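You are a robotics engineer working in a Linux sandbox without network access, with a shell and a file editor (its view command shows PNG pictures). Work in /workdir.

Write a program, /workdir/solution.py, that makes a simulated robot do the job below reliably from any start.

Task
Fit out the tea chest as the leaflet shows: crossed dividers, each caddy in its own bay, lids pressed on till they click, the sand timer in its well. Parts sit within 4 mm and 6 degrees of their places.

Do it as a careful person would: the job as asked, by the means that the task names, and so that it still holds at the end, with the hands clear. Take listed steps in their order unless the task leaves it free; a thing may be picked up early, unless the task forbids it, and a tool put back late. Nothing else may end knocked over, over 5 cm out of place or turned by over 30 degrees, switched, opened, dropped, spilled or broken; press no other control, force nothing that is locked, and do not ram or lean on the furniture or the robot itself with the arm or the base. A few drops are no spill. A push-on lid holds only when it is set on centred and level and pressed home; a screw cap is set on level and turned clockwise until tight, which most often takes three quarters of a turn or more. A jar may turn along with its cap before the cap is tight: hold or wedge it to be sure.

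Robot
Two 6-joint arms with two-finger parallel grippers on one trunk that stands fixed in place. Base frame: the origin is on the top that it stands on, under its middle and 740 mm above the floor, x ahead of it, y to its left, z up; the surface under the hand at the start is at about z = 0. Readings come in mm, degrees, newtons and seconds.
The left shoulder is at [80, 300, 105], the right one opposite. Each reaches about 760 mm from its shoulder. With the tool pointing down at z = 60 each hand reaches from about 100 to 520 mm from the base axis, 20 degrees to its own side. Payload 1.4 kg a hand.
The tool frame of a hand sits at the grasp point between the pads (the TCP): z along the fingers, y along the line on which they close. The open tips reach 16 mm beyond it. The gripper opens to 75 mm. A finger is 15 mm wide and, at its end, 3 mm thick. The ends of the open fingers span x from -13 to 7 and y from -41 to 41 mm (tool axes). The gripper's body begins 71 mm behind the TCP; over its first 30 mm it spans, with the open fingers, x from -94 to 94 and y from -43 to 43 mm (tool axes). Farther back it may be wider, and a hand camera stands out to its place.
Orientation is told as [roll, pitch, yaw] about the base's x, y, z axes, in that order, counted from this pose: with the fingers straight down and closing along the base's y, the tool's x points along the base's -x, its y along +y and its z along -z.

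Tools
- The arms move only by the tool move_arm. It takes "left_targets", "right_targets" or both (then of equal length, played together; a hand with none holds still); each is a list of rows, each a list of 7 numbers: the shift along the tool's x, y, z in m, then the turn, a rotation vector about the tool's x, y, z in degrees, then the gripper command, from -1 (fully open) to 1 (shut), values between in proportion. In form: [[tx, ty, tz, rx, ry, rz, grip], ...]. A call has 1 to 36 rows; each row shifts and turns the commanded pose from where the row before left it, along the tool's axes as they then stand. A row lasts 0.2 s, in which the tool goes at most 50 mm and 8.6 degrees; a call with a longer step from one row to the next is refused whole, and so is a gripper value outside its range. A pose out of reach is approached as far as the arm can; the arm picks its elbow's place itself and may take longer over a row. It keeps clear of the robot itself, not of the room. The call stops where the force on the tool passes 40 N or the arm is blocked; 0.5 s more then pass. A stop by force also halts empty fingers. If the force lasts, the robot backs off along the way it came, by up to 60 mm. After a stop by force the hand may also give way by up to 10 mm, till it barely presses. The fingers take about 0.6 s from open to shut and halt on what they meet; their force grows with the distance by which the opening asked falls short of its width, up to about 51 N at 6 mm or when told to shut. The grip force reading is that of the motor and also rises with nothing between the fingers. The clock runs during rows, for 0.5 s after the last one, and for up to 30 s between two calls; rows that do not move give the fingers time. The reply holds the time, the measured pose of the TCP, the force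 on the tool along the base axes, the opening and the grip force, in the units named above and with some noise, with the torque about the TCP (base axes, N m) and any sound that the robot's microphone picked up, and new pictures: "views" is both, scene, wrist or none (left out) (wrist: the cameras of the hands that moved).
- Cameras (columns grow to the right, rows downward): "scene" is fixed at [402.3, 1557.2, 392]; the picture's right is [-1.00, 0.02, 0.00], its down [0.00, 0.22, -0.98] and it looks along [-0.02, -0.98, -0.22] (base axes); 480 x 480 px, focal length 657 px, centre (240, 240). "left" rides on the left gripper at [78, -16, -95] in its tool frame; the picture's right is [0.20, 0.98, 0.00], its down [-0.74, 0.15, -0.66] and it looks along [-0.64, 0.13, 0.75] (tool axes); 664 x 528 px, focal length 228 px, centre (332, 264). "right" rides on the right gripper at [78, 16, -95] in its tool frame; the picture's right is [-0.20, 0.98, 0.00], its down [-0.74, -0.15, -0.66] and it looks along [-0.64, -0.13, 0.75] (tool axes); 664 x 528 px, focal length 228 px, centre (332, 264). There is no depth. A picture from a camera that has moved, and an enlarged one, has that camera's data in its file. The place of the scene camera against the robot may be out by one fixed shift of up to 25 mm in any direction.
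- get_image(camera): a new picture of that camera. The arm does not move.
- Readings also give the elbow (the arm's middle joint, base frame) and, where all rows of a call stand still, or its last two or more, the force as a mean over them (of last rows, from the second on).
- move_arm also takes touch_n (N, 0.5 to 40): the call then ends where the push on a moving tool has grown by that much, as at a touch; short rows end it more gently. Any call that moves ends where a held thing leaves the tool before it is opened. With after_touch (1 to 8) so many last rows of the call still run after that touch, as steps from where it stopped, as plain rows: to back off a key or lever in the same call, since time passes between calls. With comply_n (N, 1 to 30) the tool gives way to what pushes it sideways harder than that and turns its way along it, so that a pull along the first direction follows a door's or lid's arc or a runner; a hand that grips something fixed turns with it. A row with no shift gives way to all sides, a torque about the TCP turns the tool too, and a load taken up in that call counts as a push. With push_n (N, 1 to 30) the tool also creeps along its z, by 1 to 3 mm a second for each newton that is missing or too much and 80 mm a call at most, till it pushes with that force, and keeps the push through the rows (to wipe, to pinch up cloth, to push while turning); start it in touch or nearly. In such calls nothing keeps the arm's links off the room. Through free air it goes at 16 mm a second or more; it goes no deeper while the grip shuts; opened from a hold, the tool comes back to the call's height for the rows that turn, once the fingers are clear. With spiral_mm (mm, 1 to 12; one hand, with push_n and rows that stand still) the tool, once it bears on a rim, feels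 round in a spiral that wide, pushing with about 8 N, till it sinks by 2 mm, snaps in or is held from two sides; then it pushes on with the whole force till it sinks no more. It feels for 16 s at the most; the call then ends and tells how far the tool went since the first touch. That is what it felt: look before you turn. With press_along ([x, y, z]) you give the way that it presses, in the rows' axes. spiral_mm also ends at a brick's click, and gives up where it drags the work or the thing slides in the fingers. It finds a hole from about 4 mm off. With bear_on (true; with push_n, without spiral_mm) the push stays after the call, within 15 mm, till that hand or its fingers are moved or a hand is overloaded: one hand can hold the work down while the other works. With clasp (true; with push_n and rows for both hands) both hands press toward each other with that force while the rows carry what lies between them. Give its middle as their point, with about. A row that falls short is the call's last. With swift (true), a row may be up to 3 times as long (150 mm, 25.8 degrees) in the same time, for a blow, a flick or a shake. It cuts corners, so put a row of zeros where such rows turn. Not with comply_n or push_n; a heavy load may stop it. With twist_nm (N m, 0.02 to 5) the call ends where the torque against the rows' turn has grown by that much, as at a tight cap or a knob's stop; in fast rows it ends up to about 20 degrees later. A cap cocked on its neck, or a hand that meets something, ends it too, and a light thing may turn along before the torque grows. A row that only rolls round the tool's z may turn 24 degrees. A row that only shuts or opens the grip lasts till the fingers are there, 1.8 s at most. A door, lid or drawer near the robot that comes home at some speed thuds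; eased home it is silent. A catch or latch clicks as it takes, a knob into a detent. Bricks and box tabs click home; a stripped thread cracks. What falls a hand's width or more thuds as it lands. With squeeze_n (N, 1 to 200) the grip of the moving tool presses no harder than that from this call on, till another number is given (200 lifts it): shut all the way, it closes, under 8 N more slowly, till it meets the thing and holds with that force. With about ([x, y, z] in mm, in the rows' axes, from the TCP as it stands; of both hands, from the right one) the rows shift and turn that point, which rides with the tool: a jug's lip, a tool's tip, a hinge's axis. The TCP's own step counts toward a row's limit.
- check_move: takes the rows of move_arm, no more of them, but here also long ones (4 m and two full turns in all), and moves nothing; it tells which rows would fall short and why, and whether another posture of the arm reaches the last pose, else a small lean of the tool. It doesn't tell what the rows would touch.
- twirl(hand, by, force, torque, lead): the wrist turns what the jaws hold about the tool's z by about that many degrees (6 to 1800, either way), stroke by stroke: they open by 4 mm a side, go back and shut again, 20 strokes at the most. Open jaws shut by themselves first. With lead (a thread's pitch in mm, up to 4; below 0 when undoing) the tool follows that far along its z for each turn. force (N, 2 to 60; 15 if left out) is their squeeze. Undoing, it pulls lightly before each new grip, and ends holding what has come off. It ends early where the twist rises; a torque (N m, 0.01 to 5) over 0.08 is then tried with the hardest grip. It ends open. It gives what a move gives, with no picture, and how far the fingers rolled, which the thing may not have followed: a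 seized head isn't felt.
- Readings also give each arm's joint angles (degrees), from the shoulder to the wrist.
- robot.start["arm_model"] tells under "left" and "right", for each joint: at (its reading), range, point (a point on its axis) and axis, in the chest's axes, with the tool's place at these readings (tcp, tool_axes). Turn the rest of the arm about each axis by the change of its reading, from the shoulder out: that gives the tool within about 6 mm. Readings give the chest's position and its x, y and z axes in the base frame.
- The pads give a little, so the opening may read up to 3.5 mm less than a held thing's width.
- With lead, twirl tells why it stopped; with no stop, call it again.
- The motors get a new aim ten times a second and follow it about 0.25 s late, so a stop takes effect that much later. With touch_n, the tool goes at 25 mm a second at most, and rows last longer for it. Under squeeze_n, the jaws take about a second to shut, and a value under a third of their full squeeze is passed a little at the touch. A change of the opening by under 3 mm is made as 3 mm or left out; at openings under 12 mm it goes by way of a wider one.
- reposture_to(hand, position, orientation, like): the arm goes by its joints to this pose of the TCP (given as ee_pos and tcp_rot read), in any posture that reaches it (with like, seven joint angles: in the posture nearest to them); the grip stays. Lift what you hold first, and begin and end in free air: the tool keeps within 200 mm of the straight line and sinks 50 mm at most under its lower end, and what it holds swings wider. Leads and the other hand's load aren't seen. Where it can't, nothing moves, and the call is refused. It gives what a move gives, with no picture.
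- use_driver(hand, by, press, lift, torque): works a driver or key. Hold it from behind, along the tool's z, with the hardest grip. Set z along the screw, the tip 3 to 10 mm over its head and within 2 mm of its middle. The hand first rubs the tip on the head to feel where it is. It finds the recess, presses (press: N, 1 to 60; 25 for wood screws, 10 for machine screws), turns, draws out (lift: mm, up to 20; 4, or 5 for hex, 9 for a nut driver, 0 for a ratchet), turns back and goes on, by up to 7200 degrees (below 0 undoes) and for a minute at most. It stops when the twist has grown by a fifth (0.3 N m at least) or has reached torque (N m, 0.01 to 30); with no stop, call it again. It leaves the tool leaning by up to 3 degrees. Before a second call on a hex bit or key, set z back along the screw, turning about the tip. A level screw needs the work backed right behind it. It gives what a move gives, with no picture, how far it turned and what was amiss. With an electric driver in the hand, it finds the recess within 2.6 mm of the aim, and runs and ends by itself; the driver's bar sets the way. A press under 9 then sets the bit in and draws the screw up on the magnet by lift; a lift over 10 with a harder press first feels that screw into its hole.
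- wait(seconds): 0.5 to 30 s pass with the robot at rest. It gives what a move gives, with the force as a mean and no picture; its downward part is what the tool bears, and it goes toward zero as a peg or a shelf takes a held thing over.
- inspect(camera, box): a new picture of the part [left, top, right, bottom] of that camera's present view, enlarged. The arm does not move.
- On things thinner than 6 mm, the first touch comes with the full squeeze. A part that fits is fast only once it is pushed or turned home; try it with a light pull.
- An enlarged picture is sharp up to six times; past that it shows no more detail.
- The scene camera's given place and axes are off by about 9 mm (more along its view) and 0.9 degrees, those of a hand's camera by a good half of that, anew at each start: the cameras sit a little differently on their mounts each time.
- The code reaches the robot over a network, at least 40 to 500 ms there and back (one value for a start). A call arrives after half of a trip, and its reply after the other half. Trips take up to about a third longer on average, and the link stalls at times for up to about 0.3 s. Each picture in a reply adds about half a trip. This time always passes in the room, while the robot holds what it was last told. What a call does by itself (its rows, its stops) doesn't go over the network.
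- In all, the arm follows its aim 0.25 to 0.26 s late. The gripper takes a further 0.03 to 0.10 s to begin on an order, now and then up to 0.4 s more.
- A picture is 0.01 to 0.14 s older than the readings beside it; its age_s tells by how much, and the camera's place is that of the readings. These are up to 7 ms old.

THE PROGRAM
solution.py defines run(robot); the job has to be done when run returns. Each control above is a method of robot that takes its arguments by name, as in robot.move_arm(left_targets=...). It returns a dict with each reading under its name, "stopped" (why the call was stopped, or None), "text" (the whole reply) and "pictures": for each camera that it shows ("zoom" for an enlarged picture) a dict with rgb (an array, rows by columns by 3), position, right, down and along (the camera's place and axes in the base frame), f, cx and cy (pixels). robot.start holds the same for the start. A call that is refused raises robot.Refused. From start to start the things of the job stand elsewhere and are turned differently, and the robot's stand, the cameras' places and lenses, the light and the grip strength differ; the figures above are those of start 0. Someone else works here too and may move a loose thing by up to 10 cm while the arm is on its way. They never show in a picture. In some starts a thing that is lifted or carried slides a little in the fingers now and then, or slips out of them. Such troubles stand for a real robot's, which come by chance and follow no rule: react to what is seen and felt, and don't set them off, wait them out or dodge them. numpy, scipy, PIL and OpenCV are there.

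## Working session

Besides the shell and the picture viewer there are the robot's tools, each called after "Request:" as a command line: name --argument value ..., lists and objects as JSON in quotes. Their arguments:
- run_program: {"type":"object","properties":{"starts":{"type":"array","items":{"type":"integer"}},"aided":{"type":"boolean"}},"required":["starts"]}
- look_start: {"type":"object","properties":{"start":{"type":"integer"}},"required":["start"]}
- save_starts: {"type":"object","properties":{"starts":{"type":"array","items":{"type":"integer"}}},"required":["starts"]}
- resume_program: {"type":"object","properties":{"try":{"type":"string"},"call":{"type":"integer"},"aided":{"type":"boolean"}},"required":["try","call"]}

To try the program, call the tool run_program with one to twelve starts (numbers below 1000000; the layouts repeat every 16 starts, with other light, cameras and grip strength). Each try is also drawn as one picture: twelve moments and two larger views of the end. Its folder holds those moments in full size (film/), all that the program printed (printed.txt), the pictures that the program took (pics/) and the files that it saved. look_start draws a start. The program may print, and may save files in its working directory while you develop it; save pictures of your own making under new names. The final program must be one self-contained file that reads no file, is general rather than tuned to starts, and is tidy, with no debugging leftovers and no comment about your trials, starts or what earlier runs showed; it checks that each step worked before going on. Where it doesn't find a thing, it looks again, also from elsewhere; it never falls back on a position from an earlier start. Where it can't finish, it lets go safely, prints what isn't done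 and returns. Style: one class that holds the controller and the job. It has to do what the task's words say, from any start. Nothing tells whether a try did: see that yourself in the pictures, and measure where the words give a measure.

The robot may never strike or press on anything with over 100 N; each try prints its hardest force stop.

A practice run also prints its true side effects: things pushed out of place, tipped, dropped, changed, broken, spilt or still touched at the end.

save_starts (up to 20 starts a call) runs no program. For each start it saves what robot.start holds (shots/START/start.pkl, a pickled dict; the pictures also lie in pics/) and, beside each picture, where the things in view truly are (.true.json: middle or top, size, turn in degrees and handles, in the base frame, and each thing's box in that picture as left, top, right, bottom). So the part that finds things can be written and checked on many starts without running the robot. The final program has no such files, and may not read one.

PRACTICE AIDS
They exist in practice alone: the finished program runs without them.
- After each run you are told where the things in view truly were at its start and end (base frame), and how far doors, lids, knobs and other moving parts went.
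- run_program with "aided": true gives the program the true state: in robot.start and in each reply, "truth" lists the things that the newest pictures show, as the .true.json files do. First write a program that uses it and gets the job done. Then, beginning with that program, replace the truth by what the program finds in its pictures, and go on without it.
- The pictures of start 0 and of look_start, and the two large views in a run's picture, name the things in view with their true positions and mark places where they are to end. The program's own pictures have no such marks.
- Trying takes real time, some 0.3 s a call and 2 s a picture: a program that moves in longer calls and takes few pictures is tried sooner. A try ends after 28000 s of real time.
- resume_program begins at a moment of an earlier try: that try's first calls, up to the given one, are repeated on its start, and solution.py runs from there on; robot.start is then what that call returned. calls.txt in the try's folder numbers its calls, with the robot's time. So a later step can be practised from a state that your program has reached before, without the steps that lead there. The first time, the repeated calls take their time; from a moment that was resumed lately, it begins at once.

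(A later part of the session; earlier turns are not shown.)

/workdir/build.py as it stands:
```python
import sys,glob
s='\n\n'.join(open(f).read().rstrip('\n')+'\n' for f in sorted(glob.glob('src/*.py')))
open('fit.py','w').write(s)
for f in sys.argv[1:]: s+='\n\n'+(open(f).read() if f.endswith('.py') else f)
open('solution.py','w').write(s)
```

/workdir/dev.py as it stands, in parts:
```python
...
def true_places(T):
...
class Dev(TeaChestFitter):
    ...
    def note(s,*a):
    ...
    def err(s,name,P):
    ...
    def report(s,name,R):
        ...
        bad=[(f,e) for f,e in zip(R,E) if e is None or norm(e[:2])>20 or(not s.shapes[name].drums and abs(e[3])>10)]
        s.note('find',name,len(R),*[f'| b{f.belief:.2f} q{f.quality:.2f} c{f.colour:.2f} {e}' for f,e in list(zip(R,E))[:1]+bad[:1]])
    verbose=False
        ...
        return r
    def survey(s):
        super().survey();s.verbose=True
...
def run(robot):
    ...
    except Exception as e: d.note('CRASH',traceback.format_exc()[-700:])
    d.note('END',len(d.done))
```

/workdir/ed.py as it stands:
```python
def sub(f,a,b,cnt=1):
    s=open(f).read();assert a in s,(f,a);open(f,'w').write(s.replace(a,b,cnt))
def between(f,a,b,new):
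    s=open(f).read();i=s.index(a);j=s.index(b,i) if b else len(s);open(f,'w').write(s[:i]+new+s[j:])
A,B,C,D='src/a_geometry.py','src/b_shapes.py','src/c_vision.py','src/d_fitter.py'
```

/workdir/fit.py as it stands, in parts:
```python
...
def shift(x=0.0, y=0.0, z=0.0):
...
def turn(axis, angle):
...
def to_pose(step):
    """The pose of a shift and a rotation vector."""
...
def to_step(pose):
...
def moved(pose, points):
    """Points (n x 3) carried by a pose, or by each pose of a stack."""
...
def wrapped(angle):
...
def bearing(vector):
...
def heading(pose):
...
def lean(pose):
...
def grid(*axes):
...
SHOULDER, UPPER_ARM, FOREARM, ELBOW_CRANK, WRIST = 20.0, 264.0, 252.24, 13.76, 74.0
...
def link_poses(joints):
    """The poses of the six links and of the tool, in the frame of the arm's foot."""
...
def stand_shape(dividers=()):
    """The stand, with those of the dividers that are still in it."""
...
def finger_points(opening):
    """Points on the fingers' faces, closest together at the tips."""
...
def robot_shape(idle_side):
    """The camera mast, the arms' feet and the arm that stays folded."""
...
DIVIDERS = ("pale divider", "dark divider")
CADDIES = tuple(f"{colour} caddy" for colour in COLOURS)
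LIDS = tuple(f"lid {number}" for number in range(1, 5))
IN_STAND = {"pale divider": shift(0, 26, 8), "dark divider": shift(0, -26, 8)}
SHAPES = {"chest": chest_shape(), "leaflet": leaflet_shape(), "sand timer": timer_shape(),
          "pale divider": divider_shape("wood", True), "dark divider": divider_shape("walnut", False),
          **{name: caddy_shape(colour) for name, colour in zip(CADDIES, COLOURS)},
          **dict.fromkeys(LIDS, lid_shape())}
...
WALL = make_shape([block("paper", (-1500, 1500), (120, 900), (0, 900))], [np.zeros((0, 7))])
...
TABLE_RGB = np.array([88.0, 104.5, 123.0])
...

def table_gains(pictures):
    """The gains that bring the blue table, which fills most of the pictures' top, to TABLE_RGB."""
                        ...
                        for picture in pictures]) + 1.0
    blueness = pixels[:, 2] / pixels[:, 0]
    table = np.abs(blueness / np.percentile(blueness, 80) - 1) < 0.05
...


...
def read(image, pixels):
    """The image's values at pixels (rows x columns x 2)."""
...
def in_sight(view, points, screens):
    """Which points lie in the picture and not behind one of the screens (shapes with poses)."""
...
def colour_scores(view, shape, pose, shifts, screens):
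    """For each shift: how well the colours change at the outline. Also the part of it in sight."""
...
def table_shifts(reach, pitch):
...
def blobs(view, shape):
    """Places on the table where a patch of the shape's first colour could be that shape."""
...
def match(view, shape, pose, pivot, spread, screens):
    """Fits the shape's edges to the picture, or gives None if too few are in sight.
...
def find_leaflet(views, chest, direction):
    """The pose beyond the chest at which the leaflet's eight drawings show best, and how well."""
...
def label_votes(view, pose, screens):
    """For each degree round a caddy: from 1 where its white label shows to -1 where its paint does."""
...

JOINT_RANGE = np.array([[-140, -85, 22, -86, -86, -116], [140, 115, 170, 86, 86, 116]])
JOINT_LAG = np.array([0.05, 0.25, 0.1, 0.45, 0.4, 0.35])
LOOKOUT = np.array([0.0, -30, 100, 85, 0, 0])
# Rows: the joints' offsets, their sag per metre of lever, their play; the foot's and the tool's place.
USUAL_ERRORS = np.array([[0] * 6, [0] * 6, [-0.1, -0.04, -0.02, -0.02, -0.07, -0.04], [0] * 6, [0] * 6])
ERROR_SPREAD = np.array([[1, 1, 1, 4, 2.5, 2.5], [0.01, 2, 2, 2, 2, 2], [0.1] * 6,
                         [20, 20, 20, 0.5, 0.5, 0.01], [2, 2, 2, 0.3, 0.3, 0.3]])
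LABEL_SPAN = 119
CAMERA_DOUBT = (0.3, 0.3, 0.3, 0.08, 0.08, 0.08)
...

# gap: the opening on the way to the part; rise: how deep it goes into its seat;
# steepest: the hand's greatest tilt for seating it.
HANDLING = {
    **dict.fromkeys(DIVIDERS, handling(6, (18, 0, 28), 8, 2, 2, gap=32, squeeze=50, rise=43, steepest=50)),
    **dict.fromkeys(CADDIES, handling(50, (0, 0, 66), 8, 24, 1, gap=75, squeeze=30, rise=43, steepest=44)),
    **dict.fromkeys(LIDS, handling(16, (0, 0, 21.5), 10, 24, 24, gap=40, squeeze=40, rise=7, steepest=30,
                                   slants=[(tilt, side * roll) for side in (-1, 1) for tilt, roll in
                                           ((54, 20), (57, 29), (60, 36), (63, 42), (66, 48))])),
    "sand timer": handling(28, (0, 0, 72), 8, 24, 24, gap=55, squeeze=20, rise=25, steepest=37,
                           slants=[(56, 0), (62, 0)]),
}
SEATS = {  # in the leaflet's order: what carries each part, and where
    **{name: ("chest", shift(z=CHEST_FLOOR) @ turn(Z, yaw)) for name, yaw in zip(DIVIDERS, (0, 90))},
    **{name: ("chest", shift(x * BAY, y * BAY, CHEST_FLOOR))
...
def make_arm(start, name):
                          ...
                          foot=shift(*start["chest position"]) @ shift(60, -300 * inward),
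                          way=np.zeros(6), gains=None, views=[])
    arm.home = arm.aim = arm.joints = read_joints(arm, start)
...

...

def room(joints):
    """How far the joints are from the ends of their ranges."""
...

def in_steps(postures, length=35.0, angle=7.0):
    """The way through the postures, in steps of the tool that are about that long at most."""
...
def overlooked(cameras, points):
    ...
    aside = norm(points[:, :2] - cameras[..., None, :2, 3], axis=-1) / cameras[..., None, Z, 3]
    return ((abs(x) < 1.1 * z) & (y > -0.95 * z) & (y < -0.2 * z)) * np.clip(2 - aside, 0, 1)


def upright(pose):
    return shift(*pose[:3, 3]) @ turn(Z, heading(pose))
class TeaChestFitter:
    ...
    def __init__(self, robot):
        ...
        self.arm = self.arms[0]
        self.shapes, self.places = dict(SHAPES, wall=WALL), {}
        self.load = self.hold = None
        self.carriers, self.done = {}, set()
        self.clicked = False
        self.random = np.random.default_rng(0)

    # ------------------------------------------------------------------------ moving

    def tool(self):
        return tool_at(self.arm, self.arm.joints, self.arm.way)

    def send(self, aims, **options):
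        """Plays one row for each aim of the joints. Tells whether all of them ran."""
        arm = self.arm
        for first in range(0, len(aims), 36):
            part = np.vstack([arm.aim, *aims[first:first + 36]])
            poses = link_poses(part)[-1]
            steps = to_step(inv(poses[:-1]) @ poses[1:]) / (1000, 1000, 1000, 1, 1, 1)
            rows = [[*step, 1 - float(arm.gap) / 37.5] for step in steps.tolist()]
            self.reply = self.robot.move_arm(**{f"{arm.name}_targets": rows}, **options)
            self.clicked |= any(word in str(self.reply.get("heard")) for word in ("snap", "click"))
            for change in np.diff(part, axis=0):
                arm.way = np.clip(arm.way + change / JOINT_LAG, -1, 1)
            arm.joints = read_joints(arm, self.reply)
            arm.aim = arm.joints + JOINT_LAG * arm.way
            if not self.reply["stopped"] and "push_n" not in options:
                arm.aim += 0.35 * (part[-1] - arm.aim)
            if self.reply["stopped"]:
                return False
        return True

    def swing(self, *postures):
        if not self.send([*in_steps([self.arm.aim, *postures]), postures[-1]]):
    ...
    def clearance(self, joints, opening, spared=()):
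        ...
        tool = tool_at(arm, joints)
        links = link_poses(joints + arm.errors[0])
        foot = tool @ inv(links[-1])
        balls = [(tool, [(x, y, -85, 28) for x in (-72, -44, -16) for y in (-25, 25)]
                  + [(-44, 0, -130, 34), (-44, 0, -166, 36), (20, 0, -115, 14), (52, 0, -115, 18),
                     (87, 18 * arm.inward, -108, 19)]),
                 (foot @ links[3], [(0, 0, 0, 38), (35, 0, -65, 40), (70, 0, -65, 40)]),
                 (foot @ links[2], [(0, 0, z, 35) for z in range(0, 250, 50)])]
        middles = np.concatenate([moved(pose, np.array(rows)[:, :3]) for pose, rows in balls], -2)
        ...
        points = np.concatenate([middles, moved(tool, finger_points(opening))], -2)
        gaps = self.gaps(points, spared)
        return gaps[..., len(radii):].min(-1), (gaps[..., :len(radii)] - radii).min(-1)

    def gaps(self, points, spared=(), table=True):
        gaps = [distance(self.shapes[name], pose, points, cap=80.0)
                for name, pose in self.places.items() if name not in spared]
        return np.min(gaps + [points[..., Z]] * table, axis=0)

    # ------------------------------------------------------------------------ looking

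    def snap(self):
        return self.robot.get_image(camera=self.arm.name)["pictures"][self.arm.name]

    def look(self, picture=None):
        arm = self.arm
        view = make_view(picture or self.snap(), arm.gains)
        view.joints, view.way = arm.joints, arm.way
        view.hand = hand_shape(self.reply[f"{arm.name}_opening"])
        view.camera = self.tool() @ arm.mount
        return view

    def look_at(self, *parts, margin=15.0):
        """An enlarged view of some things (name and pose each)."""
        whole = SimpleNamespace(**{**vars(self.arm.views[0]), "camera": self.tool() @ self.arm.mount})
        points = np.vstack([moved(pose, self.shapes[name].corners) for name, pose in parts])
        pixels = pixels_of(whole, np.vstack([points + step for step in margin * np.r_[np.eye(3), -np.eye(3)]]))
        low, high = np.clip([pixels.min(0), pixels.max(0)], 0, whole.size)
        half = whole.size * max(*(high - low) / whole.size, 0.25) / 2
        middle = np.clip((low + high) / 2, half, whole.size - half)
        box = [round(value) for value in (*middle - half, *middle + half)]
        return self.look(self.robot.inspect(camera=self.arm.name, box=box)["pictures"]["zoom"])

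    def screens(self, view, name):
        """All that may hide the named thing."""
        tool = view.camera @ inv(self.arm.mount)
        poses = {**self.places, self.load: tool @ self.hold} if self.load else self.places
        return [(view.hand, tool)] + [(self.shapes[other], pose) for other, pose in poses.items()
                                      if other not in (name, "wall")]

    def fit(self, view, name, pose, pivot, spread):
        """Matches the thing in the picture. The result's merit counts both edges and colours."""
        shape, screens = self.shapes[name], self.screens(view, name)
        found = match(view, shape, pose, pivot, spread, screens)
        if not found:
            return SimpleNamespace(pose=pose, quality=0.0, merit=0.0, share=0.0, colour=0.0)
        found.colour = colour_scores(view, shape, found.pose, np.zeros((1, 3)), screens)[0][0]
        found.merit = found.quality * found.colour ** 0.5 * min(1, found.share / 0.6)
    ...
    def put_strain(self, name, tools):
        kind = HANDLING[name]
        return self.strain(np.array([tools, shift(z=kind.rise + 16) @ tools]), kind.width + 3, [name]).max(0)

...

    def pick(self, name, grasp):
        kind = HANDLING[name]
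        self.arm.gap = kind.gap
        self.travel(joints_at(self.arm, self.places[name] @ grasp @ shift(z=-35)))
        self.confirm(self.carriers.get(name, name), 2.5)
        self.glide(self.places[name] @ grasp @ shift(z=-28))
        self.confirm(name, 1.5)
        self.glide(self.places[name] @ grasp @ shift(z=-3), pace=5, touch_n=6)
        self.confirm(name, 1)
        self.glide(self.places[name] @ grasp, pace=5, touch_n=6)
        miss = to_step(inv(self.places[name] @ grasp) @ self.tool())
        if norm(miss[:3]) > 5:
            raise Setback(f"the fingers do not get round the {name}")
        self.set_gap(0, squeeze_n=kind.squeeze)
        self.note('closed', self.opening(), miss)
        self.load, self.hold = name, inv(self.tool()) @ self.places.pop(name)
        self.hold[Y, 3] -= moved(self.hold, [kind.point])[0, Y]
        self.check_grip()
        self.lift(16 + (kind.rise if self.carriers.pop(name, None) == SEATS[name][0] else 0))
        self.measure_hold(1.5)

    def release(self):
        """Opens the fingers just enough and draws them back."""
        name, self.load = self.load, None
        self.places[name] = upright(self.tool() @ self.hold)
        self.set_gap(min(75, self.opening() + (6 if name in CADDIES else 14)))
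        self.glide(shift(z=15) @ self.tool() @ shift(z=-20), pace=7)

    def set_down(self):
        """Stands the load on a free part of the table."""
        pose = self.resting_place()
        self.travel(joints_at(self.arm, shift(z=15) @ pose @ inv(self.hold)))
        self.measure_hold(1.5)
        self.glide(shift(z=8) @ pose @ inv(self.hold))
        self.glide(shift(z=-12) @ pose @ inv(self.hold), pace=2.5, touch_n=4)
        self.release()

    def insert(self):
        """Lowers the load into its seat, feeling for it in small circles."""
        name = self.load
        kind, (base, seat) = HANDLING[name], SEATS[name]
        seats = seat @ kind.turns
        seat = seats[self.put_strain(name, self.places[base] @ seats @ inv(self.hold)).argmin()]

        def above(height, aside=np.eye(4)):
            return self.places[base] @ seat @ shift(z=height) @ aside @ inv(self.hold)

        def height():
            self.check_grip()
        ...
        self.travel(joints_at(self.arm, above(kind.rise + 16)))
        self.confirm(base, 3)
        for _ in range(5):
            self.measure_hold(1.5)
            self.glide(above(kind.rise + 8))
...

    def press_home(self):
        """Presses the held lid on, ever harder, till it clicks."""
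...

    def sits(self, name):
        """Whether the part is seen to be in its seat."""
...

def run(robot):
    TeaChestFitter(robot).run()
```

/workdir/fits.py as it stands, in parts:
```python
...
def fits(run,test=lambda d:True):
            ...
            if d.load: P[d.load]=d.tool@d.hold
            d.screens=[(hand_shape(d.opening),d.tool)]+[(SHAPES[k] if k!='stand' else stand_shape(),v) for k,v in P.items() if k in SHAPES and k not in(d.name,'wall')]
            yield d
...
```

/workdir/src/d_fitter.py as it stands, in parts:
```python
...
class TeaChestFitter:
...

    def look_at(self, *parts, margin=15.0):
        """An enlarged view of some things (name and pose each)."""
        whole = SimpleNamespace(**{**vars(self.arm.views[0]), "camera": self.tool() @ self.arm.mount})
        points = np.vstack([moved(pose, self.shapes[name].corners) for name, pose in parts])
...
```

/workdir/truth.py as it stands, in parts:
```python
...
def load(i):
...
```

```bash
cd /workdir && python - <<'E'
from ed import *
between(D,'def room','def in_steps','''def room(arm, joints):
    """How far the joints are from the ends of their ranges, and the elbow from being straight."""
    elbow = (joints + joint_errors(arm, joints))[..., 2] - ELBOW_CRANK - 3
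    return np.minimum(np.minimum(joints - JOINT_RANGE[0], JOINT_RANGE[1] - joints).min(-1), elbow)


def rows_for(arm, aims):
    """The targets that take the arm's aim through these postures."""
    poses = link_poses(np.vstack([arm.aim, *aims]))[-1]
    steps = to_step(inv(poses[:-1]) @ poses[1:]) / (1000, 1000, 1000, 1, 1, 1)
    return {f"{arm.name}_targets": [[*step, 1 - float(arm.gap) / 37.5] for step in steps.tolist()]}


''')
sub(D,'[[-140, -85, 22,','[[-140, -85, 20,')
sub(D,'gains=None, views=[])','gains=None, views=[], sights=[])')
sub(D,'rise=43, steepest=44))','rise=43, steepest=44,\n                                      slants=INWARD))')
sub(D,'slants=[(tilt, side * roll) for','slants=INWARD + [(tilt, side * roll) for')
sub(D,'slants=[(56, 0), (62, 0)]','slants=INWARD + [(56, 0), (62, 0)]')
sub(D,'# gap: the opening','INWARD = [(-12, 0), (-24, 0), (-36, 0)]\n# gap: the opening')
between(D,'        self.shapes, self.places =','    def tool(self)','''        self.shapes, self.places = dict(SHAPES, wall=WALL), {}
        self.lost = {**dict.fromkeys((*CADDIES, "stand", "sand timer", *LIDS), np.eye(4)), **IN_STAND}
        self.carriers = dict.fromkeys(DIVIDERS, "stand")
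        self.hints, self.dismissed, self.table = {}, [], None
        self.load = self.hold = None
        self.clicked = False
        self.done, self.setbacks = set(), dict.fromkeys(SEATS, 0)
        self.random = np.random.default_rng(0)

    # ------------------------------------------------------------------------ moving

''')
between(D,'    def send','    def swing','''    def send(self, aims, **options):
        """Plays one row for each aim of the joints. Tells whether all of them ran."""
        arm = self.arm
        for first in range(0, len(aims), 36):
            part = aims[first:first + 36]
            self.reply = self.robot.move_arm(**rows_for(arm, part), **options)
            self.clicked |= any(word in str(self.reply.get("heard")) for word in ("snap", "click"))
            for change in np.diff([arm.aim, *part], axis=0):
                arm.way = np.clip(arm.way + change / JOINT_LAG, -1, 1)
            arm.joints = read_joints(arm, self.reply)
            arm.aim = arm.joints + JOINT_LAG * arm.way
            if self.reply["stopped"]:
                return False
            if "push_n" not in options and abs(part[-1] - arm.aim).max() < 3:
                arm.aim += 0.35 * (part[-1] - arm.aim)
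        return True

''')
sub(D,'''        links = link_poses(joints + arm.errors[0])
        foot = tool @ inv(links[-1])
''','''        links = [foot_of(arm) @ link for link in link_poses(joints + joint_errors(arm, joints))]
''')
sub(D,'(foot @ links[3],','(links[3],');sub(D,'(foot @ links[2],','(links[2],')
sub(D,'''        gaps = self.gaps(points, spared)
        return gaps[..., len(radii):].min(-1), (gaps[..., :len(radii)] - radii).min(-1)
''','''        gaps = self.gaps(points, spared)
        upper_arm = norm(moved(inv(links[1]), middles[..., :6, :])[..., :2], axis=-1).min(-1) - 85
        return gaps[..., len(radii):].min(-1), np.minimum((gaps[..., :len(radii)] - radii).min(-1), upper_arm)
''')
sub(D,'''        return np.min(gaps + [points[..., Z]] * table, axis=0)
''','''        return np.min(gaps + [points[..., Z]] * table, axis=0)

    def lowest(self, tool):
        """The height of the lowest point of the hand and of its load."""
        points = [finger_points(self.arm.gap), [(100, 0, -95)]]
        if self.load:
            points.append(moved(self.hold, self.shapes[self.load].corners))
        return moved(tool, np.vstack(points))[..., Z].min(-1)

    def way_up(self, joints):
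        """Postures that lift the hand over all the parts, as straight as the joints allow."""
        arm, postures = self.arm, [joints]
        tool = tool_at(arm, joints)
        pivot = shift(*tool[:3, 3]) @ turn(Z, joints[0])
        spare = norm(tool[:2, 3] - arm.foot[:2, 3]) - 150
        for rise in range(15, 200, 15):
            if self.lowest(tool_at(arm, postures[-1])) > 118:
                break
            tip, back = grid(range(0, 50, 2), np.unique(np.minimum(range(0, 100, 5), max(spare, -0.8 * rise))))
            options = joints_at(arm, pivot @ shift(-back, 0, rise) @ turn(Y, -tip) @ inv(pivot) @ tool)
            postures.append(options[np.argmin(tip + back - 100 * np.minimum(room(arm, options), 0))])
        return postures

    def route(self, joints):
        """The way up, across and down to the posture, with the arm drawn in as far as needed."""
        up, down = self.way_up(self.arm.aim), self.way_up(joints)[::-1]
        routes = []
        for fold in (0, 0.15, 0.3, 0.5, 0.75, 1):
            across = [end + fold * (LOOKOUT - end) * (0, 1, 1, 1, 1, 0) for end in (up[-1], down[0])]
            steps = in_steps([up[-1], *across, down[0]])
            gaps = np.minimum(np.minimum(*self.clearance(steps, self.arm.gap)),
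                              self.lowest(tool_at(self.arm, steps)) - 90)
            routes.append((np.maximum(25 - gaps, 0).max() + 3 * fold, across))
        return [*up[1:], *min(routes, key=lambda pair: pair[0])[1], *down]

    def travel(self, joints):
        self.swing(*self.route(joints))

    def reaches(self, tool):
        """Whether the robot itself sees nothing against taking the hand there."""
        steps = in_steps([self.arm.aim, *self.route(joints_at(self.arm, shift(z=-3) @ tool))])
        steps = steps[::-(1 + len(steps) // 36)][::-1]
        return "fall short" not in self.robot.check_move(**rows_for(self.arm, steps))["text"]
''')
between(D,'    def fit(self','    def pick(self','''    def outline(self, name):
        """A thing's shape; while it is lost, that takes in what it carries."""
        shape = self.shapes[name]
        for rider in self.riders(name) if name in self.lost else ():
            shape = joined(shape, self.outline(rider), inv(self.lost[name]) @ self.lost[rider])
        return shape

    def riders(self, name):
        return [rider for rider, carrier in self.carriers.items() if carrier == name]

    def set_place(self, name, pose):
        """Notes a thing's pose; what it carries goes along."""
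        known = {**self.lost, **self.places}
        self.places[name] = pose
        self.lost.pop(name, None)
        for rider in self.riders(name):
            self.set_place(rider, pose @ inv(known[name]) @ known[rider])

    def forget(self, name):
        self.lost[name] = self.places.pop(name)
        for rider in self.riders(name):
            self.forget(rider)

    def fit(self, view, name, pose, pivot, spread):
        """Matches the thing in the picture. The result's merit counts both edges and colours."""
        shape, screens = self.outline(name), self.screens(view, name)
        found = match(view, shape, pose, pivot, spread, screens)
        if not found:
            return SimpleNamespace(view=view, pose=pose, quality=0.0, merit=0.0, share=0.0, colour=0.0)
        found.view = view
        found.colour = colour_scores(view, shape, found.pose, np.zeros((1, 3)), screens)[0][0]
        found.merit = found.quality * found.colour ** 0.5 * min(1, found.share / 0.6)
        return found

    def fit_standing(self, view, name, pose, doubt):
        shape = self.shapes[name]
        spread = (doubt, doubt, 0.6 * doubt, 0.4, 0.4, 0.01 if shape.drums else 0.4 * doubt)
        found = self.fit(view, name, pose, pose @ shift(z=shape.height), spread)
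        found.pose = upright(found.pose @ shift(z=shape.height)) @ shift(z=-shape.height)
        return found

    def confirm(self, name, doubt, view=None):
        """Measures anew a thing that should be about where it was. Tells whether it is in sight."""
        pose, share = self.places[name], 1.0
        for doubt in (doubt, 2 * doubt + 2):
            found = self.fit_standing(view or self.look_at((name, pose), margin=6 + 3 * doubt), name, pose, doubt)
            if found.quality > 0.6:
                self.set_place(name, found.pose)
                return True
            view, share = None, min(share, found.share)
        if share > 0.3:
            raise Missing(name)
        return False

    def review(self):
        """Makes sure that the things near the hand are still in their places."""
        view = self.look()
        for name in (*CADDIES, *LIDS, "sand timer", "stand", "chest"):
            if name not in self.carriers and norm((self.places[name] - self.tool())[:2, 3]) < 220:
                found = self.fit_standing(view, name, self.places[name], 3)
                if found.share > 0.7 and found.quality < 0.55:
                    self.confirm(name, 4)

    def guesses(self, view, name, spot, depths=(0,)):
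        """The likeliest poses of the thing near a spot, going by colour. Depths are relative."""
        shape, screens = self.outline(name), self.screens(view, name)
        ray = np.append(spot, 0) - view.camera[:3, 3]
        shifts = table_shifts(0.5 * shape.radius, 1.5 * shape.band)
        shifts = np.vstack([shifts + depth * ray for depth in depths])
        results = []
        for yaw in range(0, 360, 360 if shape.drums else 15):
            pose = shift(*spot) @ turn(Z, yaw)
            scores, share = colour_scores(view, shape, pose, shifts, screens)
            results.append((scores.max() * min(1, share / 0.6), shift(*shifts[scores.argmax()]) @ pose))
        return [pose for score, pose in sorted(results, key=lambda result: -result[0])[:4] if score > 0.15]

    def vacant(self, spot):
        """Whether something could stand there, given what is known to stand elsewhere."""
        return self.gaps(np.array([[*spot, 10.0]]))[0] > 5 and norm(spot - self.arm.foot[:2, 3]) < 880

    def suspects(self, name, views):
        """Poses at which the thing seems to stand in these pictures, the likeliest first."""
        shape = self.outline(name)
        spots = [(view, spot) for view in views for spot in blobs(view, shape) if self.vacant(spot)
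                 and in_sight(view, np.array([[*spot, shape.height]]), self.screens(view, name))[0]]
        spots.sort(key=lambda pair: norm(pair[0].camera[:2, 3] - pair[1]))
        tried, results = [], []
        for view, spot in spots:
            if sum(norm(spot - other) < shape.radius for other in tried) < 3:
                tried.append(spot)
                results += [self.fit(view, name, pose, pose, (3, 3, 1, 0.3, 0.3, 0.01 if shape.drums else 4))
                            for pose in self.guesses(view, name, spot)]
        for found in results:
            scores, shares = zip(*[colour_scores(view, shape, found.pose, table_shifts(4, 2),
                                                 self.screens(view, name)) for view in views])
            weights = np.square(shares)
            found.belief = found.quality * np.max(scores, 1) @ weights / (weights.sum() + 0.1)
        self.report(name, results)
        return [upright(found.pose) for found in sorted(results, key=lambda found: -found.belief)
                if found.belief > 0.08 and self.vacant(found.pose[:2, 3])]

    def high_postures(self, swings, count):
        """Random postures in which the hand is well above the things and clear of all."""
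        low, high = np.clip(sorted(swings), *sorted(self.arm.inward * SWINGS))
        joints = self.random.uniform((low, -35, 35, 20, -25, -105), (high, 50, 130, 84, 25, 105), (count, 6))
        joints = joints[self.lowest(tool_at(self.arm, joints)) > 125]
        return joints[np.minimum(*self.clearance(joints, 75)) > 35]

    def viewpoint(self, name, pose):
        """A posture with a near and free sight of the thing."""
        arm, points = self.arm, moved(pose, self.shapes[name].corners[::5])
        joints = self.high_postures(bearing(pose[:3, 3] - arm.foot[:3, 3]) + np.array([-45, 45]), 4000)
        cameras = tool_at(arm, joints) @ arm.mount
        scores = overlooked(cameras, points).mean(1) / np.maximum(norm((cameras - pose)[:, :3, 3], axis=1), 200)
        best = np.argsort(-scores)[:30]
        views = [self.view_from(camera) for camera in cameras[best]]
        shares = [in_sight(view, points, self.screens(view, name)).mean() for view in views]
        return joints[best[np.argmax(scores[best] * (np.square(shares) + 0.01))]]

    def examine(self, name, pose):
        """Looks closely whether the thing is about there and, if so, notes its place."""
        self.travel(self.viewpoint(name, pose))
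        view = self.look_at((name, pose), margin=30)
        found = max((self.fit_standing(view, name, guess, 4)
                     for guess in [pose, *self.guesses(view, name, pose[:2, 3])]), key=lambda found: found.merit)
        self.note('examine', name, found.quality, found.colour, found.share, self.err(name, found.pose))
        if found.quality > 0.7 and found.colour > 0.12 and found.share > 0.25:
            self.set_place(name, found.pose)
        else:
            self.dismissed.append((self.shapes[name], pose[:2, 3]))

    def find(self, name, views):
        """Examines the places where the lost thing may be, going by hints and by the pictures."""
        for pose in self.hints.pop(name, []):
            if name in self.lost:
                self.examine(name, pose)
        enough = len(self.dismissed) + 3
        for pose in self.suspects(name, views) if name in self.lost else ():
            refusals = sum(shape is self.shapes[name] and norm(spot - pose[:2, 3]) < 30
                           for shape, spot in self.dismissed)
            if name in self.lost and refusals < 2 and len(self.dismissed) < enough:
                self.examine(name, pose)

    def hunt(self, views=()):
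        """Looks at ever new parts of the table till all lost things are found."""
        arm, self.dismissed = self.arm, []
        cells = table_shifts(780, 30) + (*arm.foot[:2, 3], 10)
        cells = cells[(cells[:, X] > -120) & (norm(cells - arm.foot[:3, 3], axis=1) < 790) & (self.gaps(cells) > 5)]
        odds = np.exp(-norm(cells - {**self.lost, **self.places}["chest"][:3, 3], axis=1) / 150)
        for name in self.lost.keys() & self.hints:
            odds += 20 * np.exp(-norm(cells[:, :2] - self.lost[name][:2, 3], axis=1) / 60)
        for _ in range(18):
            for name in [name for name in self.lost if name not in self.carriers]:
                self.find(name, views)
            if not self.lost:
                return
            for view in views:
                seen = in_sight(view, cells, self.screens(view, None))
                odds *= 1 - overlooked(view.camera, cells) * np.where(seen, 0.95, 0.2)
            postures = self.high_postures(arm.inward * SWINGS, 2000)
            self.travel(postures[np.argmax(overlooked(tool_at(arm, postures) @ arm.mount, cells) @ odds)])
            views = [self.look()]
        raise Setback("not found: " + ", ".join(self.lost))

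    # ------------------------------------------------------------------------ getting to know the table

    def look_out(self, swing):
        """Takes a picture from high up; the table shows the camera's colours, the fingers its mount."""
        arm = self.arm
        self.swing(LOOKOUT + (swing * arm.inward, 0, 0, 0, 0, 0))
        picture = self.snap()
        arm.gains = table_gains(picture) if arm.gains is None else arm.gains
        view = self.look(picture)
        fingers = match(view, view.hand, self.tool(), view.camera, (5, 5, 5, 0.4, 0.4, 0.4), [])
        view.mount = inv(fingers.pose) @ view.camera
        arm.views.append(view)
        return view

    def spot_chest(self, swings):
        """Looks out in these directions for the chest, at any distance and lean."""
        arm = self.arm
        for view in map(self.look_out, swings):
            for spot in blobs(view, self.shapes["chest"]):
                for pose in self.guesses(view, "chest", spot, depths=(-0.15, 0, 0.15)):
                    ray = moved(pose, [self.shapes["chest"].middle])[0] - view.camera[:3, 3]
                    pivot = (shift(*view.camera[:3, 3] + ray) @ turn(Z, bearing(ray))
                             @ turn(Y, np.degrees(np.arcsin(-ray[Z] / norm(ray)))))
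                    arm.sights.append(self.fit(view, "chest", pose, pivot, (25, 4, 4, 4, 4, 4)))
        arm.sights = sorted(filter(convincing, arm.sights),
                            key=lambda found: found.merit * found.quality * found.share)[-1:]
        arm.mount = arm.mount @ to_pose(np.median([to_step(inv(arm.mount) @ view.mount) for view in arm.views], 0))
        self.swing(LOOKOUT)

    def choose_arm(self):
        """Finds the chest and takes the arm on its side."""
        for self.arm in self.arms:
            self.swing(LOOKOUT)
        for swings in ((0, 25, 50), (-12, 12, 37), (-25, 62, 75)):
            for self.arm in self.arms:
                self.spot_chest(swings)
            sights = [found for arm in self.arms for found in arm.sights]
            if sights:
                self.arm = self.arms[int(max(sights, key=lambda found: found.merit).pose[Y, 3] < 0)]
                if self.arm.sights:
                    return
        raise Setback("not found: chest")

    def calibrate(self):
        """Finds the arm's errors that make all sights of the chest agree on one level pose."""
        arm = self.arm
        newest = arm.sights[-1]
        newest.seen = inv(newest.view.camera) @ newest.pose @ newest.anchor
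        doubt = 100 * to_step(inv(newest.seen) @ to_pose(np.diag(CAMERA_DOUBT) / 100) @ newest.seen)
        newest.root = np.linalg.cholesky(inv(2 * inv(newest.firmness) + doubt.T @ doubt)).T
        joints, ways, seen, anchors, roots = map(np.array, zip(*[
            (found.view.joints, found.view.way, found.seen, found.anchor, found.root) for found in arm.sights]))
        chest = shift(z=-newest.pose[Z, 3]) @ upright(newest.pose)
        home = (arm.foot @ link_poses(arm.home)[-1])[:3, 3]

        def misfits(values):
            arm.errors = USUAL_ERRORS + ERROR_SPREAD * values[3:].reshape(-1, 6)
            self.places["chest"] = chest @ shift(*10 * values[:2]) @ turn(Z, values[2])
            measured = tool_at(arm, joints, ways) @ arm.mount @ seen
            steps = (roots @ to_step(inv(measured) @ self.places["chest"] @ anchors)[..., None])[..., 0]
            steps /= (1 + (steps ** 2).sum(1, keepdims=True) / 20) ** 0.25
            self.misfit = norm(steps, axis=1)
            return np.r_[steps.ravel(), values[3:], (tool_at(arm, arm.home)[:3, 3] - home) / 4]

        start = np.r_[0, 0, 0, ((arm.errors - USUAL_ERRORS) / ERROR_SPREAD).ravel()]
        misfits(least_squares(misfits, start, max_nfev=60).x)
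        for view in arm.views:
            view.camera = tool_at(arm, view.joints, view.way) @ arm.mount

    def sight_chest(self, view):
        found = self.fit(view, "chest", self.places["chest"], view.camera, (5, 5, 5, 1.5, 1.5, 1.5))
        if convincing(found):
            self.arm.sights.append(found)
            self.calibrate()

    def chest_viewpoints(self, count):
        """Postures that see the chest, as unlike each other as can be."""
        arm, middle = self.arm, moved(self.places["chest"], [self.shapes["chest"].middle])[0]
        joints = self.high_postures(bearing(middle - arm.foot[:3, 3]) + np.array([-40, 40]), 6000)
        x, y, z = moved(inv(tool_at(arm, joints) @ arm.mount), [middle])[:, 0].T
        joints = joints[(abs(x) < 0.6 * z) & (abs(y / z + 0.5) < 0.2) & (z > 150) & (z < 300)]
        chosen = [arm.joints]
        for _ in range(min(count, len(joints))):
            apart = norm((joints[:, None] - chosen) / (40, 25, 30, 25, 25, 70), axis=2)
            chosen.append(joints[apart.min(1).argmax()])
        return sorted(chosen[1:], key=lambda posture: posture[5])

    def spot_leaflet(self):
        """Notes where the leaflet stands, so that the arm keeps off it and off all behind it."""
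        arm, chest = self.arm, self.places["chest"][:2, 3]
        direction = bearing(chest - arm.foot[:2, 3])
        views = sorted(arm.views, key=lambda view: abs(view.joints[0] - direction))[:3]
        pose, score = find_leaflet(views, chest, direction)
        if score < 0.15:
            views = [self.look_out(direction * arm.inward + aside) for aside in (-35, 0, 35)]
            pose, score = find_leaflet(views, chest, direction)
        self.note('leaflet', score)
        if score >= 0.15:
            self.places["leaflet"] = self.places["wall"] = pose

    def survey(self):
        """Chooses the arm, learns its errors and finds the things."""
        self.choose_arm()
        arm = self.arm
        self.shapes["robot"], self.places["robot"] = robot_shape(arm.inward), np.eye(4)
        self.calibrate()
        for swing in (-25, 75, 100):
            self.look_out(swing)
        for view in arm.views:
            if view is not arm.sights[0].view:
                self.sight_chest(view)
        self.spot_leaflet()
        for posture in self.chest_viewpoints(8):
            self.travel(posture)
            arm.views.append(self.look())
            self.sight_chest(arm.views[-1])
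        self.hunt(arm.views)
        self.table = ConvexHull([pose[:2, 3] for pose in (arm.foot, *self.places.values())]).equations

    # ------------------------------------------------------------------------ planning

    def strain(self, tools, gap, spared):
        """How awkward tool poses are for the arm; over 100 where they cannot be taken."""
        joints = joints_at(self.arm, tools)
        free = room(self.arm, joints)
        costs = 0.01 * abs(joints[..., 5]) + 0.03 * abs(joints[..., 4]) + 0.2 * np.maximum(10 - free, 0)
        costs[free < 0] += 1000
        if (free >= 0).any():
            fingers, body = self.clearance(joints[free >= 0], gap, spared)
            costs[free >= 0] += (np.maximum(5 - fingers, 0) + 0.2 * np.maximum(25 - body, 0)
                                 + 100 * ((fingers < -1) | (body < 4)))
        return costs

    def pick_strain(self, name, pose):
        """The strain of taking the part from that pose, for each of its grasps."""
        kind = HANDLING[name]
        tools = pose @ kind.grasps
        stages = np.array([tools @ shift(z=-35), tools, shift(z=16) @ tools])
        return self.strain(stages, kind.gap, [name]).max(0) + 0.08 * abs(kind.tilt - 15) + 0.2 * abs(kind.roll)

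    def put_strain(self, name, tools):
        kind = HANDLING[name]
        return self.strain(np.array([tools, shift(z=kind.rise + 16) @ tools]), kind.width + 3, [name]).max(0)

    def seatings(self, name):
        """For each of the part's grasps: the least strain of seating it, and the tool's pose for that."""
        kind, (base, seat) = HANDLING[name], SEATS[name]
        tools = self.places[base] @ seat @ kind.grasps
        costs = self.put_strain(name, tools) + 100 * (abs(kind.tilt) > kind.steepest)
        alike = np.arange(len(costs)).reshape(-1, len(kind.turns), kind.headings // len(kind.turns))
        best = np.take_along_axis(alike, costs[alike].argmin(1)[:, None], 1)
        best = np.broadcast_to(best, alike.shape).ravel()
        return costs[best], tools[best]

    def choose(self, costs, *stops):
        """The cheapest option whose stops (a tool pose for each option) the hand reaches, or None."""
        return next((index for index in np.argsort(costs)[:30]
                     if costs[index] < 100 and all(self.reaches(tools[index]) for tools in stops)), None)

    def resting_place(self):
        """A free place on the table for the load, from which it can be taken again and seated."""
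        arm, name, foot = self.arm, self.load, self.arm.foot[:3, 3] * (1, 1, 0)
        kind, (base, seat) = HANDLING[name], SEATS[name]
        spots = table_shifts(640, 20) + foot
        spots = spots[(spots[:, :2] @ self.table[:, :2].T + self.table[:, 2] < 0).all(1)]
        free = self.gaps(spots + (0, 0, 10), table=False)
        costs = (0.4 * (80 - free) + 0.015 * norm(spots - self.tool()[:3, 3], axis=1)
                 + 0.03 * abs(norm(spots - foot, axis=1) - 380) + 1000 * (free < 45))
        order = np.argsort(costs)
        poses = shift(*spots.T)[:, None] @ turn(Z, np.arange(0, 360, 15))
        order = order[(room(arm, joints_at(arm, poses[order] @ inv(self.hold))) > 5).any(1)][:60:3]
        poses, goal = poses[order], self.places[base] @ seat
        twist = heading(poses) - bearing(poses[..., :3, 3] - foot) - heading(goal) + bearing(goal[:3, 3] - foot)
        costs = (costs[order, None] + self.put_strain(name, poses @ inv(self.hold))
                 + 0.04 * abs(wrapped(twist * len(kind.turns))) / len(kind.turns)).ravel()
        order, seating = np.argsort(costs)[:20], self.seatings(name)[0]
        poses = poses.reshape(-1, 4, 4)[order]
        costs = costs[order] + [min(50, (self.pick_strain(name, pose) + seating).min()) / 2 for pose in poses]
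        best = self.choose(costs, poses @ inv(self.hold))
        if best is None:
            raise Setback(f"there is no room to put the {name} down")
        self.note('rest', poses[best][:2, 3], costs[best])
        return poses[best]

    # ------------------------------------------------------------------------ handling

    def check_grip(self):
        if abs(self.opening() - HANDLING[self.load].width - 0.5) > 4.5:
            raise Missing(self.load)

    def measure_hold(self, doubt, view=None):
        """Measures how the load sits in the fingers."""
        self.check_grip()
        tool, name = self.tool(), self.load
        for doubt in (doubt, 5):
            view = view or self.look_at((name, tool @ self.hold))
            found = self.fit(view, name, tool @ self.hold, tool @ shift(z=8),
                             (doubt, 0.3 * doubt, doubt, 0.5 * doubt, 2 * doubt, 0.4 * doubt))
            if found.quality > 0.65:
                self.hold = inv(tool) @ found.pose
                return
            view = None
        raise Setback(f"the {name} is not seen in the fingers")

    def visit(self, name, grasp):
        """Looks at the part from above the way to that grasp. Tells whether it is in sight."""
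        self.travel(self.way_up(joints_at(self.arm, self.places[name] @ grasp @ shift(z=-35)))[-1])
        return self.confirm(self.carriers.get(name, name), 4)

    def read_label(self, name):
        """Turns a caddy's pose so that its label is at the front. Tells whether that is certain."""
        kind, votes, novelty = HANDLING[name], np.zeros(360), 100
        costs = self.pick_strain(name, self.places[name]) + 0.2 * abs(kind.tilt - 37)
        for _ in range(4):
            index = np.argmin(costs - 0.3 * novelty)
            novelty = np.minimum(novelty, abs(wrapped(kind.around - kind.around[index])))
            if costs[index] < 100 and self.visit(name, kind.grasps[index]):
                view = self.look_at((name, self.places[name]))
                self.confirm(name, 1.5, view)
                votes += label_votes(view, self.places[name], self.screens(view, name))
            scores = ndimage.uniform_filter1d(votes, LABEL_SPAN, mode="wrap") * LABEL_SPAN
            likely = wrapped(np.flatnonzero(scores > scores.max() - 2) - scores.argmax())
            self.note('label', scores.max(), np.ptp(likely), self.err(name, self.places[name] @ turn(Z, scores.argmax() + likely.mean() + 90)))
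            if np.ptp(likely) < 10:
                break
        self.places[name] = self.places[name] @ turn(Z, scores.argmax() + likely.mean() + 90)
        return np.ptp(likely) < 10

''')
between(D,'    def pick(self','    def release','''    def pick(self, name, grasp):
        """Closes in on the part, measuring its place at each stage, then grips and lifts it."""
        kind = HANDLING[name]
        self.visit(name, grasp)
        self.review()
        self.arm.gap = kind.gap
        self.travel(joints_at(self.arm, self.places[name] @ grasp @ shift(z=-35)))
        self.confirm(self.carriers.get(name, name), 2.5)
        self.glide(self.places[name] @ grasp @ shift(z=-28))
        if not self.confirm(name, 1.5):
            raise Missing(name)
        self.glide(self.places[name] @ grasp @ shift(z=-3), pace=5, touch_n=6)
        self.confirm(name, 1)
        self.glide(self.places[name] @ grasp, pace=5, touch_n=6)
        miss = to_step(inv(self.places[name] @ grasp) @ self.tool())
        if norm(miss[:3]) > 5:
            raise Setback(f"the fingers do not get round the {name}")
        self.set_gap(0, squeeze_n=kind.squeeze)
        self.note('closed', self.opening(), miss)
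        sunk = norm(self.offset(name)[:2]) < 20
        self.hints[name] = [self.places[name]]
        self.carriers.pop(name, None)
        self.load, self.hold = name, inv(self.tool()) @ self.places.pop(name)
        self.hold[Y, 3] -= moved(self.hold, [kind.point])[0, Y]
        self.check_grip()
        self.lift(16 + sunk * kind.rise)
        self.measure_hold(1.5)

''')
between(D,'    def set_down','        def above','''    def set_down(self):
        """Puts a divider back in its stand, and any other load on a free part of the table."""
        if self.load in DIVIDERS:
            self.insert("stand", IN_STAND[self.load], 12)
        else:
            pose = self.resting_place()
            self.travel(joints_at(self.arm, shift(z=15) @ pose @ inv(self.hold)))
            self.measure_hold(1.5)
            self.glide(shift(z=8) @ pose @ inv(self.hold))
            self.glide(shift(z=-12) @ pose @ inv(self.hold), pace=2.5, touch_n=4)
        self.release()

    def insert(self, base, seat, rise):
        """Lowers the load by rise into a seat on the base, feeling for it in small circles."""
        name = self.load
        seats = seat @ HANDLING[name].turns
        costs = self.put_strain(name, self.places[base] @ seats @ inv(self.hold))
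        seat = seats[costs.argmin()]

''')
s=open(D).read();i=s.index('        def above');j=s.index('    def press_home')
t=s[i:j].replace('kind.rise','rise').replace('''        self.confirm(base, 3)
''','''        self.confirm(base, 3)
        self.hints[name] = [self.places[base] @ seat]
''')
open(D,'w').write(s[:i]+t+s[j:])
between(D,'    def sits','def run(robot)','''    def offset(self, name):
        """The shift and the turn of the part from its seat."""
        base, seat = SEATS[name]
        misses = to_step(inv(self.places[base] @ seat @ HANDLING[name].turns) @ self.places[name])
        return misses[abs(misses[:, 5]).argmin()]

    def sits(self, name):
        """Whether the part is seen to be in its seat."""
        if norm(self.offset(name)[:3]) > 20 or (name in LIDS and not self.clicked):
            return False
        base = SEATS[name][0]
        view = self.look_at((name, self.places[name]), (base, self.places[base]))
        self.confirm(base, 2, view)
        self.confirm(name, 2, view)
        miss = self.offset(name)
        self.note('sits', name, miss)
        return norm(miss[:2]) < 7 and abs(miss[Z]) < 3 and (len(HANDLING[name].turns) > 2 or abs(miss[5]) < 4)

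    def carry(self, name):
        """Takes the part to its seat or, where one grasp cannot do that, to a handier place."""
        kind, place = HANDLING[name], self.places[name]
        if len(kind.turns) > 2:
            self.places[name] = shift(*place[:3, 3]) @ turn(Z, bearing(place[:3, 3] - self.arm.foot[:3, 3]))
        self.arm.gap = 75
        known = name not in CADDIES or self.read_label(name)
        tools = self.places[name] @ kind.grasps
        costs = self.pick_strain(name, self.places[name])
        costs += self.random.uniform(0, 3 * self.setbacks[name], len(costs))
        seating, seated_tools = self.seatings(name)
        direct = self.choose(costs + seating, tools, seated_tools) if known else None
        index = self.choose(costs, tools) if direct is None else direct
        if index is None:
            raise Setback(f"the {name} is out of reach")
        self.note('plan', name, direct, costs[index], seating[index], kind.tilt[index], kind.roll[index])
        self.pick(name, kind.grasps[index])
        if direct is None:
            self.set_down()
        else:
            self.insert(*SEATS[name], kind.rise)
            self.release()

    # ------------------------------------------------------------------------ the whole job

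    def lose(self, name):
        """Notes that a thing has to be looked for, together with all that it rests in."""
        if name == self.load:
            self.lost[name], self.load = self.tool() @ self.hold, None
            self.set_gap(min(75, HANDLING[name].width + 8))
        else:
            while name in self.carriers:
                name = self.carriers[name]
            self.hints[name] = [self.places[name]]
            self.forget(name)
        self.swing(*self.way_up(self.arm.aim))
        self.arm.gap = 75

    def fit_parts(self, names):
        """Does one step of the leaflet, the handiest part first, and tries again after setbacks."""
        trouble = Setback("a part does not sit as it should")
        for _ in range(7 + 2 * len(names)):
            left = [name for name in names if name not in self.done]
            name, self.clicked = left[0], False
            try:
                if self.load:
                    self.set_down()
                self.hunt()
                name = min(left, key=lambda part: self.pick_strain(part, self.places[part]).min()
                           + 5 * self.setbacks[part])
                if not self.sits(name):
                    self.carry(name)
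                    if not self.sits(name):
                        continue
                self.done.add(name)
                self.carriers[name] = SEATS[name][0]
                if len(left) == 1:
                    return
            except Setback as setback:
                self.note('TROUBLE', repr(setback))
                trouble = setback
                self.setbacks[name] += 1
                if isinstance(setback, Missing):
                    self.lose(setback.name)
        raise trouble

    def withdraw(self):
        """Puts down what the hand still holds and takes the hand clear."""
        if self.load:
            self.set_down()
        self.travel(LOOKOUT)

    def run(self):
        try:
            self.survey()
            for names in (DIVIDERS[:1], DIVIDERS[1:], CADDIES, LIDS, ("sand timer",)):
                self.fit_parts(names)
        except (Setback, self.robot.Refused) as trouble:
            print(f"Stopped: {trouble}. Not fitted:", ", ".join(name for name in SEATS if name not in self.done))
        self.withdraw()


''')
sub(D,'def upright','''def convincing(found):
    return found.quality > 0.7 and found.share > 0.45


def upright''')
sub(D,'LOOKOUT = ','SWINGS = np.array([-70, 115])\nLOOKOUT = ')
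sub(D,"* np.clip(2 - aside, 0, 1)","* np.clip(2 - aside, 0.01, 1)")
between(C,'def table_gains','    blueness','''def table_gains(picture):
    """The gains that bring the blue table, which fills most of the picture's top, to TABLE_RGB."""
    pixels = cv2.blur(picture["rgb"], (5, 5))[:200:4, 100:-100:4].reshape(-1, 3) + 1.0
''')
sub('dev.py',"s.note('find',name","R and s.note('find',name")
sub('dev.py',"    def survey(s):","    def reaches(s,tool):\n        r=super().reaches(tool)\n        if not r: s.note('unreachable',joints_at(s.arm,tool).round())\n        return r\n    def survey(s):")
sub('dev.py',"    d.note('END',len(d.done))","    d.note('END',len(d.done),d.reply['clock'])")
sub('fits.py',"SHAPES[k] if k!='stand' else stand_shape()","SHAPES[k]")
E
python build.py dev.py; cat truth.py | head -30; cat > plan.py <<'E'
from fits import *
import glob,json,time
from truth import *
E
python -m pyflakes fit.py 2>&1 | head
```

```text
import json,pickle,numpy as np
def load(i):
    out=[]
    for c in ('scene','left','right'):
        for t in json.load(open(f'shots/{i}/pics/000_{c}.true.json'))['things']:
            if not any(o['name']==t['name'] and o['centre']==t['centre'] for o in out): out.append(t)
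    return out
if __name__=='__main__':
  for i in range(16):
    d=pickle.load(open(f'shots/{i}/start.pkl','rb'))
    print('==',i,d['left_ee_pos'],d['right_ee_pos'],d['pictures']['scene']['position'],d['pictures']['scene']['f'],d['pictures']['left']['f'],d['pictures']['right']['f'], d['chest position'])
    T=load(i)
    for n in sorted(set(t['name'] for t in T)):
        print('  ',n,' | '.join(f"{[int(x) for x in t['centre']]} {t['yaw']:.0f}" for t in T if t['name']==n),[t['size'] for t in T if t['name']==n][0], set(k for t in T if t['name']==n for k in t)-{'name','centre','size','yaw','tilt','foot_top_z','box'} or '')
python3.13: No module named pyflakes
```

```bash
cd /workdir && python - <<'E'
from ed import *
sub(D,'''    def look_at(self''','''    def view_from(self, camera):
        """A stand-in for the picture from that pose, good for its geometry alone."""
        return SimpleNamespace(**{**vars(self.arm.views[0]), "camera": camera})

    def look_at(self''')
sub(D,'''SimpleNamespace(**{**vars(self.arm.views[0]), "camera": self.tool() @ self.arm.mount})''','self.view_from(self.tool() @ self.arm.mount)')
E
python build.py dev.py; cat > plan.py <<'E'
from kin2 import *
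import truth,time
from multiprocessing import Pool
def job(a):
    i,off=a
    d=TeaChestFitter(SimpleNamespace(start=pickle.load(open(f'shots/{i}/start.pkl','rb'))));tp=true_places(truth.load(i));d.lost={};d.carriers={}
    d.arm=d.arms[int(tp['chest'][0][1,3]<0)];E=USUAL_ERRORS.copy();E[0,3]=off;E[3,0]=4.1*off;d.arm.errors=E
    d.shapes['robot'],d.places['robot']=robot_shape(d.arm.inward),np.eye(4)
    for k,v in tp.items():
        for n,P in zip(CADDIES if k=='caddy' else LIDS if k=='lid' else [k],v): d.places[n]=P
    d.places['wall']=d.places['leaflet'];out=[];t=time.time()
    for names in (DIVIDERS[:1], DIVIDERS[1:], CADDIES, LIDS, ("sand timer",)):
        left=list(names)
        while left:
            n=min(left,key=lambda p:d.pick_strain(p,d.places[p]).min() if p in d.places else 0);left.remove(n)
            if n in d.places:
                if len(HANDLING[n].turns)>2: d.places[n]=shift(*d.places[n][:3,3])@turn(Z,bearing(d.places[n][:3,3]-d.arm.foot[:3,3]))
                c=d.pick_strain(n,d.places[n]);s=d.seatings(n)[0];k=HANDLING[n];j=c.argmin()
                out.append(f'{(c+s).min():.0f}' if (c+s).min()<100 else f'[{c.min():.0f} {k.tilt[j]}/{k.roll[j]} {s.min():.0f}]')
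            d.places[n]=d.places[SEATS[n][0]]@SEATS[n][1]
        out.append('|')
    return f'{i} {off} '+' '.join(out)
for l in Pool(4).map(job,[(i,o) for i in range(16) for o in (-6,6)]): print(l)
E
nproc; time python plan.py
```

```text
2
0 -6 4 | 4 | 0 1 1 10 | 0 0 0 [3 37/0 0] | 0 |
0 6 3 | 2 | 1 1 1 5 | 0 0 0 [2 44/0 0] | 0 |
1 -6 1 | 2 | 1 1 2 5 | 0 0 2 [6 44/0 0] | 1 |
1 6 1 | 2 | 1 1 2 5 | 0 0 1 [10 54/20 0] | 1 |
2 -6 [6 37/0 1] | 4 | 3 6 3 11 | 1 5 [16 54/20 0] [20 57/29 0] | 1 |
2 6 2 | 2 | 2 2 3 5 | 0 [3 44/0 0] [20 63/42 0] [20 63/42 0] | 1 |
3 -6 1 | 2 | [1 22/0 1] 2 [2 37/0 0] | 0 1 1 6 | 0 |
3 6 1 | 1 | 3 2 [1 30/0 0] | 0 1 1 [2 44/0 0] | 0 |
4 -6 [1004 15/0 1] | 3 | 2 0 3 4 | 0 0 1 3 | 0 |
4 6 3 | 2 | 2 1 2 2 | 0 0 1 [2 37/0 0] | 0 |
5 -6 2 | 2 | 1 0 5 8 | 0 0 1 8 | 5 |
5 6 2 | 2 | 0 2 1 6 | 0 0 1 [2 44/0 0] | 5 |
6 -6 1 | 3 | 3 1 1 9 | 0 1 1 5 | 1 |
6 6 1 | 2 | 2 3 1 1 | 0 1 1 4 | 0 |
7 -6 1 | [0 15/0 1004] | 1 2 3 12 | 1 3 [8 50/0 0] [16 54/20 0] | 0 |
7 6 1 | 2 | 4 0 1 3 | 0 [2 37/0 0] [13 57/29 0] [17 60/36 0] | 0 |
8 -6 2 | 1 | 1 2 2 6 | 0 0 0 1 | 1 |
8 6 2 | 1 | 1 2 2 6 | 0 0 0 1 | 1 |
9 -6 2 | 1 | 3 3 3 | 0 1 [3 44/0 0] [3 44/0 0] | 0 |
9 6 2 | 1 | 1 2 2 | 0 1 [2 44/0 0] [2 44/0 0] | 0 |
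10 -6 1 | 1 | 2 1 7 3 | 0 0 0 2 | 1 |
10 6 1 | 1 | 1 1 1 3 | 0 0 0 2 | 0 |
11 -6 1 | 2 | 3 0 4 2 | 1 3 [3 44/0 0] [8 50/0 0] | 1 |
11 6 1 | 2 | 2 1 2 2 | 0 [2 37/0 0] [2 44/0 0] [17 60/36 0] | 1 |
12 -6 1 | 1 | 1 4 [1 30/0 0] 3 | 0 1 2 3 | 0 |
12 6 1 | 1 | 1 1 [1 30/0 0] 2 | 0 1 1 2 | 0 |
13 -6 1 | 2 | 0 1 1 9 | 0 0 1 1 | 0 |
13 6 1 | 2 | 1 1 1 7 | 0 0 1 1 | 0 |
14 -6 3 | 4 | 2 3 [0 15/0 0] 4 | 0 0 3 [17 60/36 0] | 0 |
14 6 2 | 2 | 3 2 2 5 | 0 0 [2 37/0 0] [14 57/29 0] | 0 |
15 -6 2 | 1 | 2 1 4 [1 30/0 0] | 0 0 1 1 | 2 |
15 6 1 | 1 | 1 1 2 [1 30/0 0] | 0 0 1 1 | [3 56/0 0] |
real	3m25.047s
user	6m38.787s
sys	0m6.714s
```

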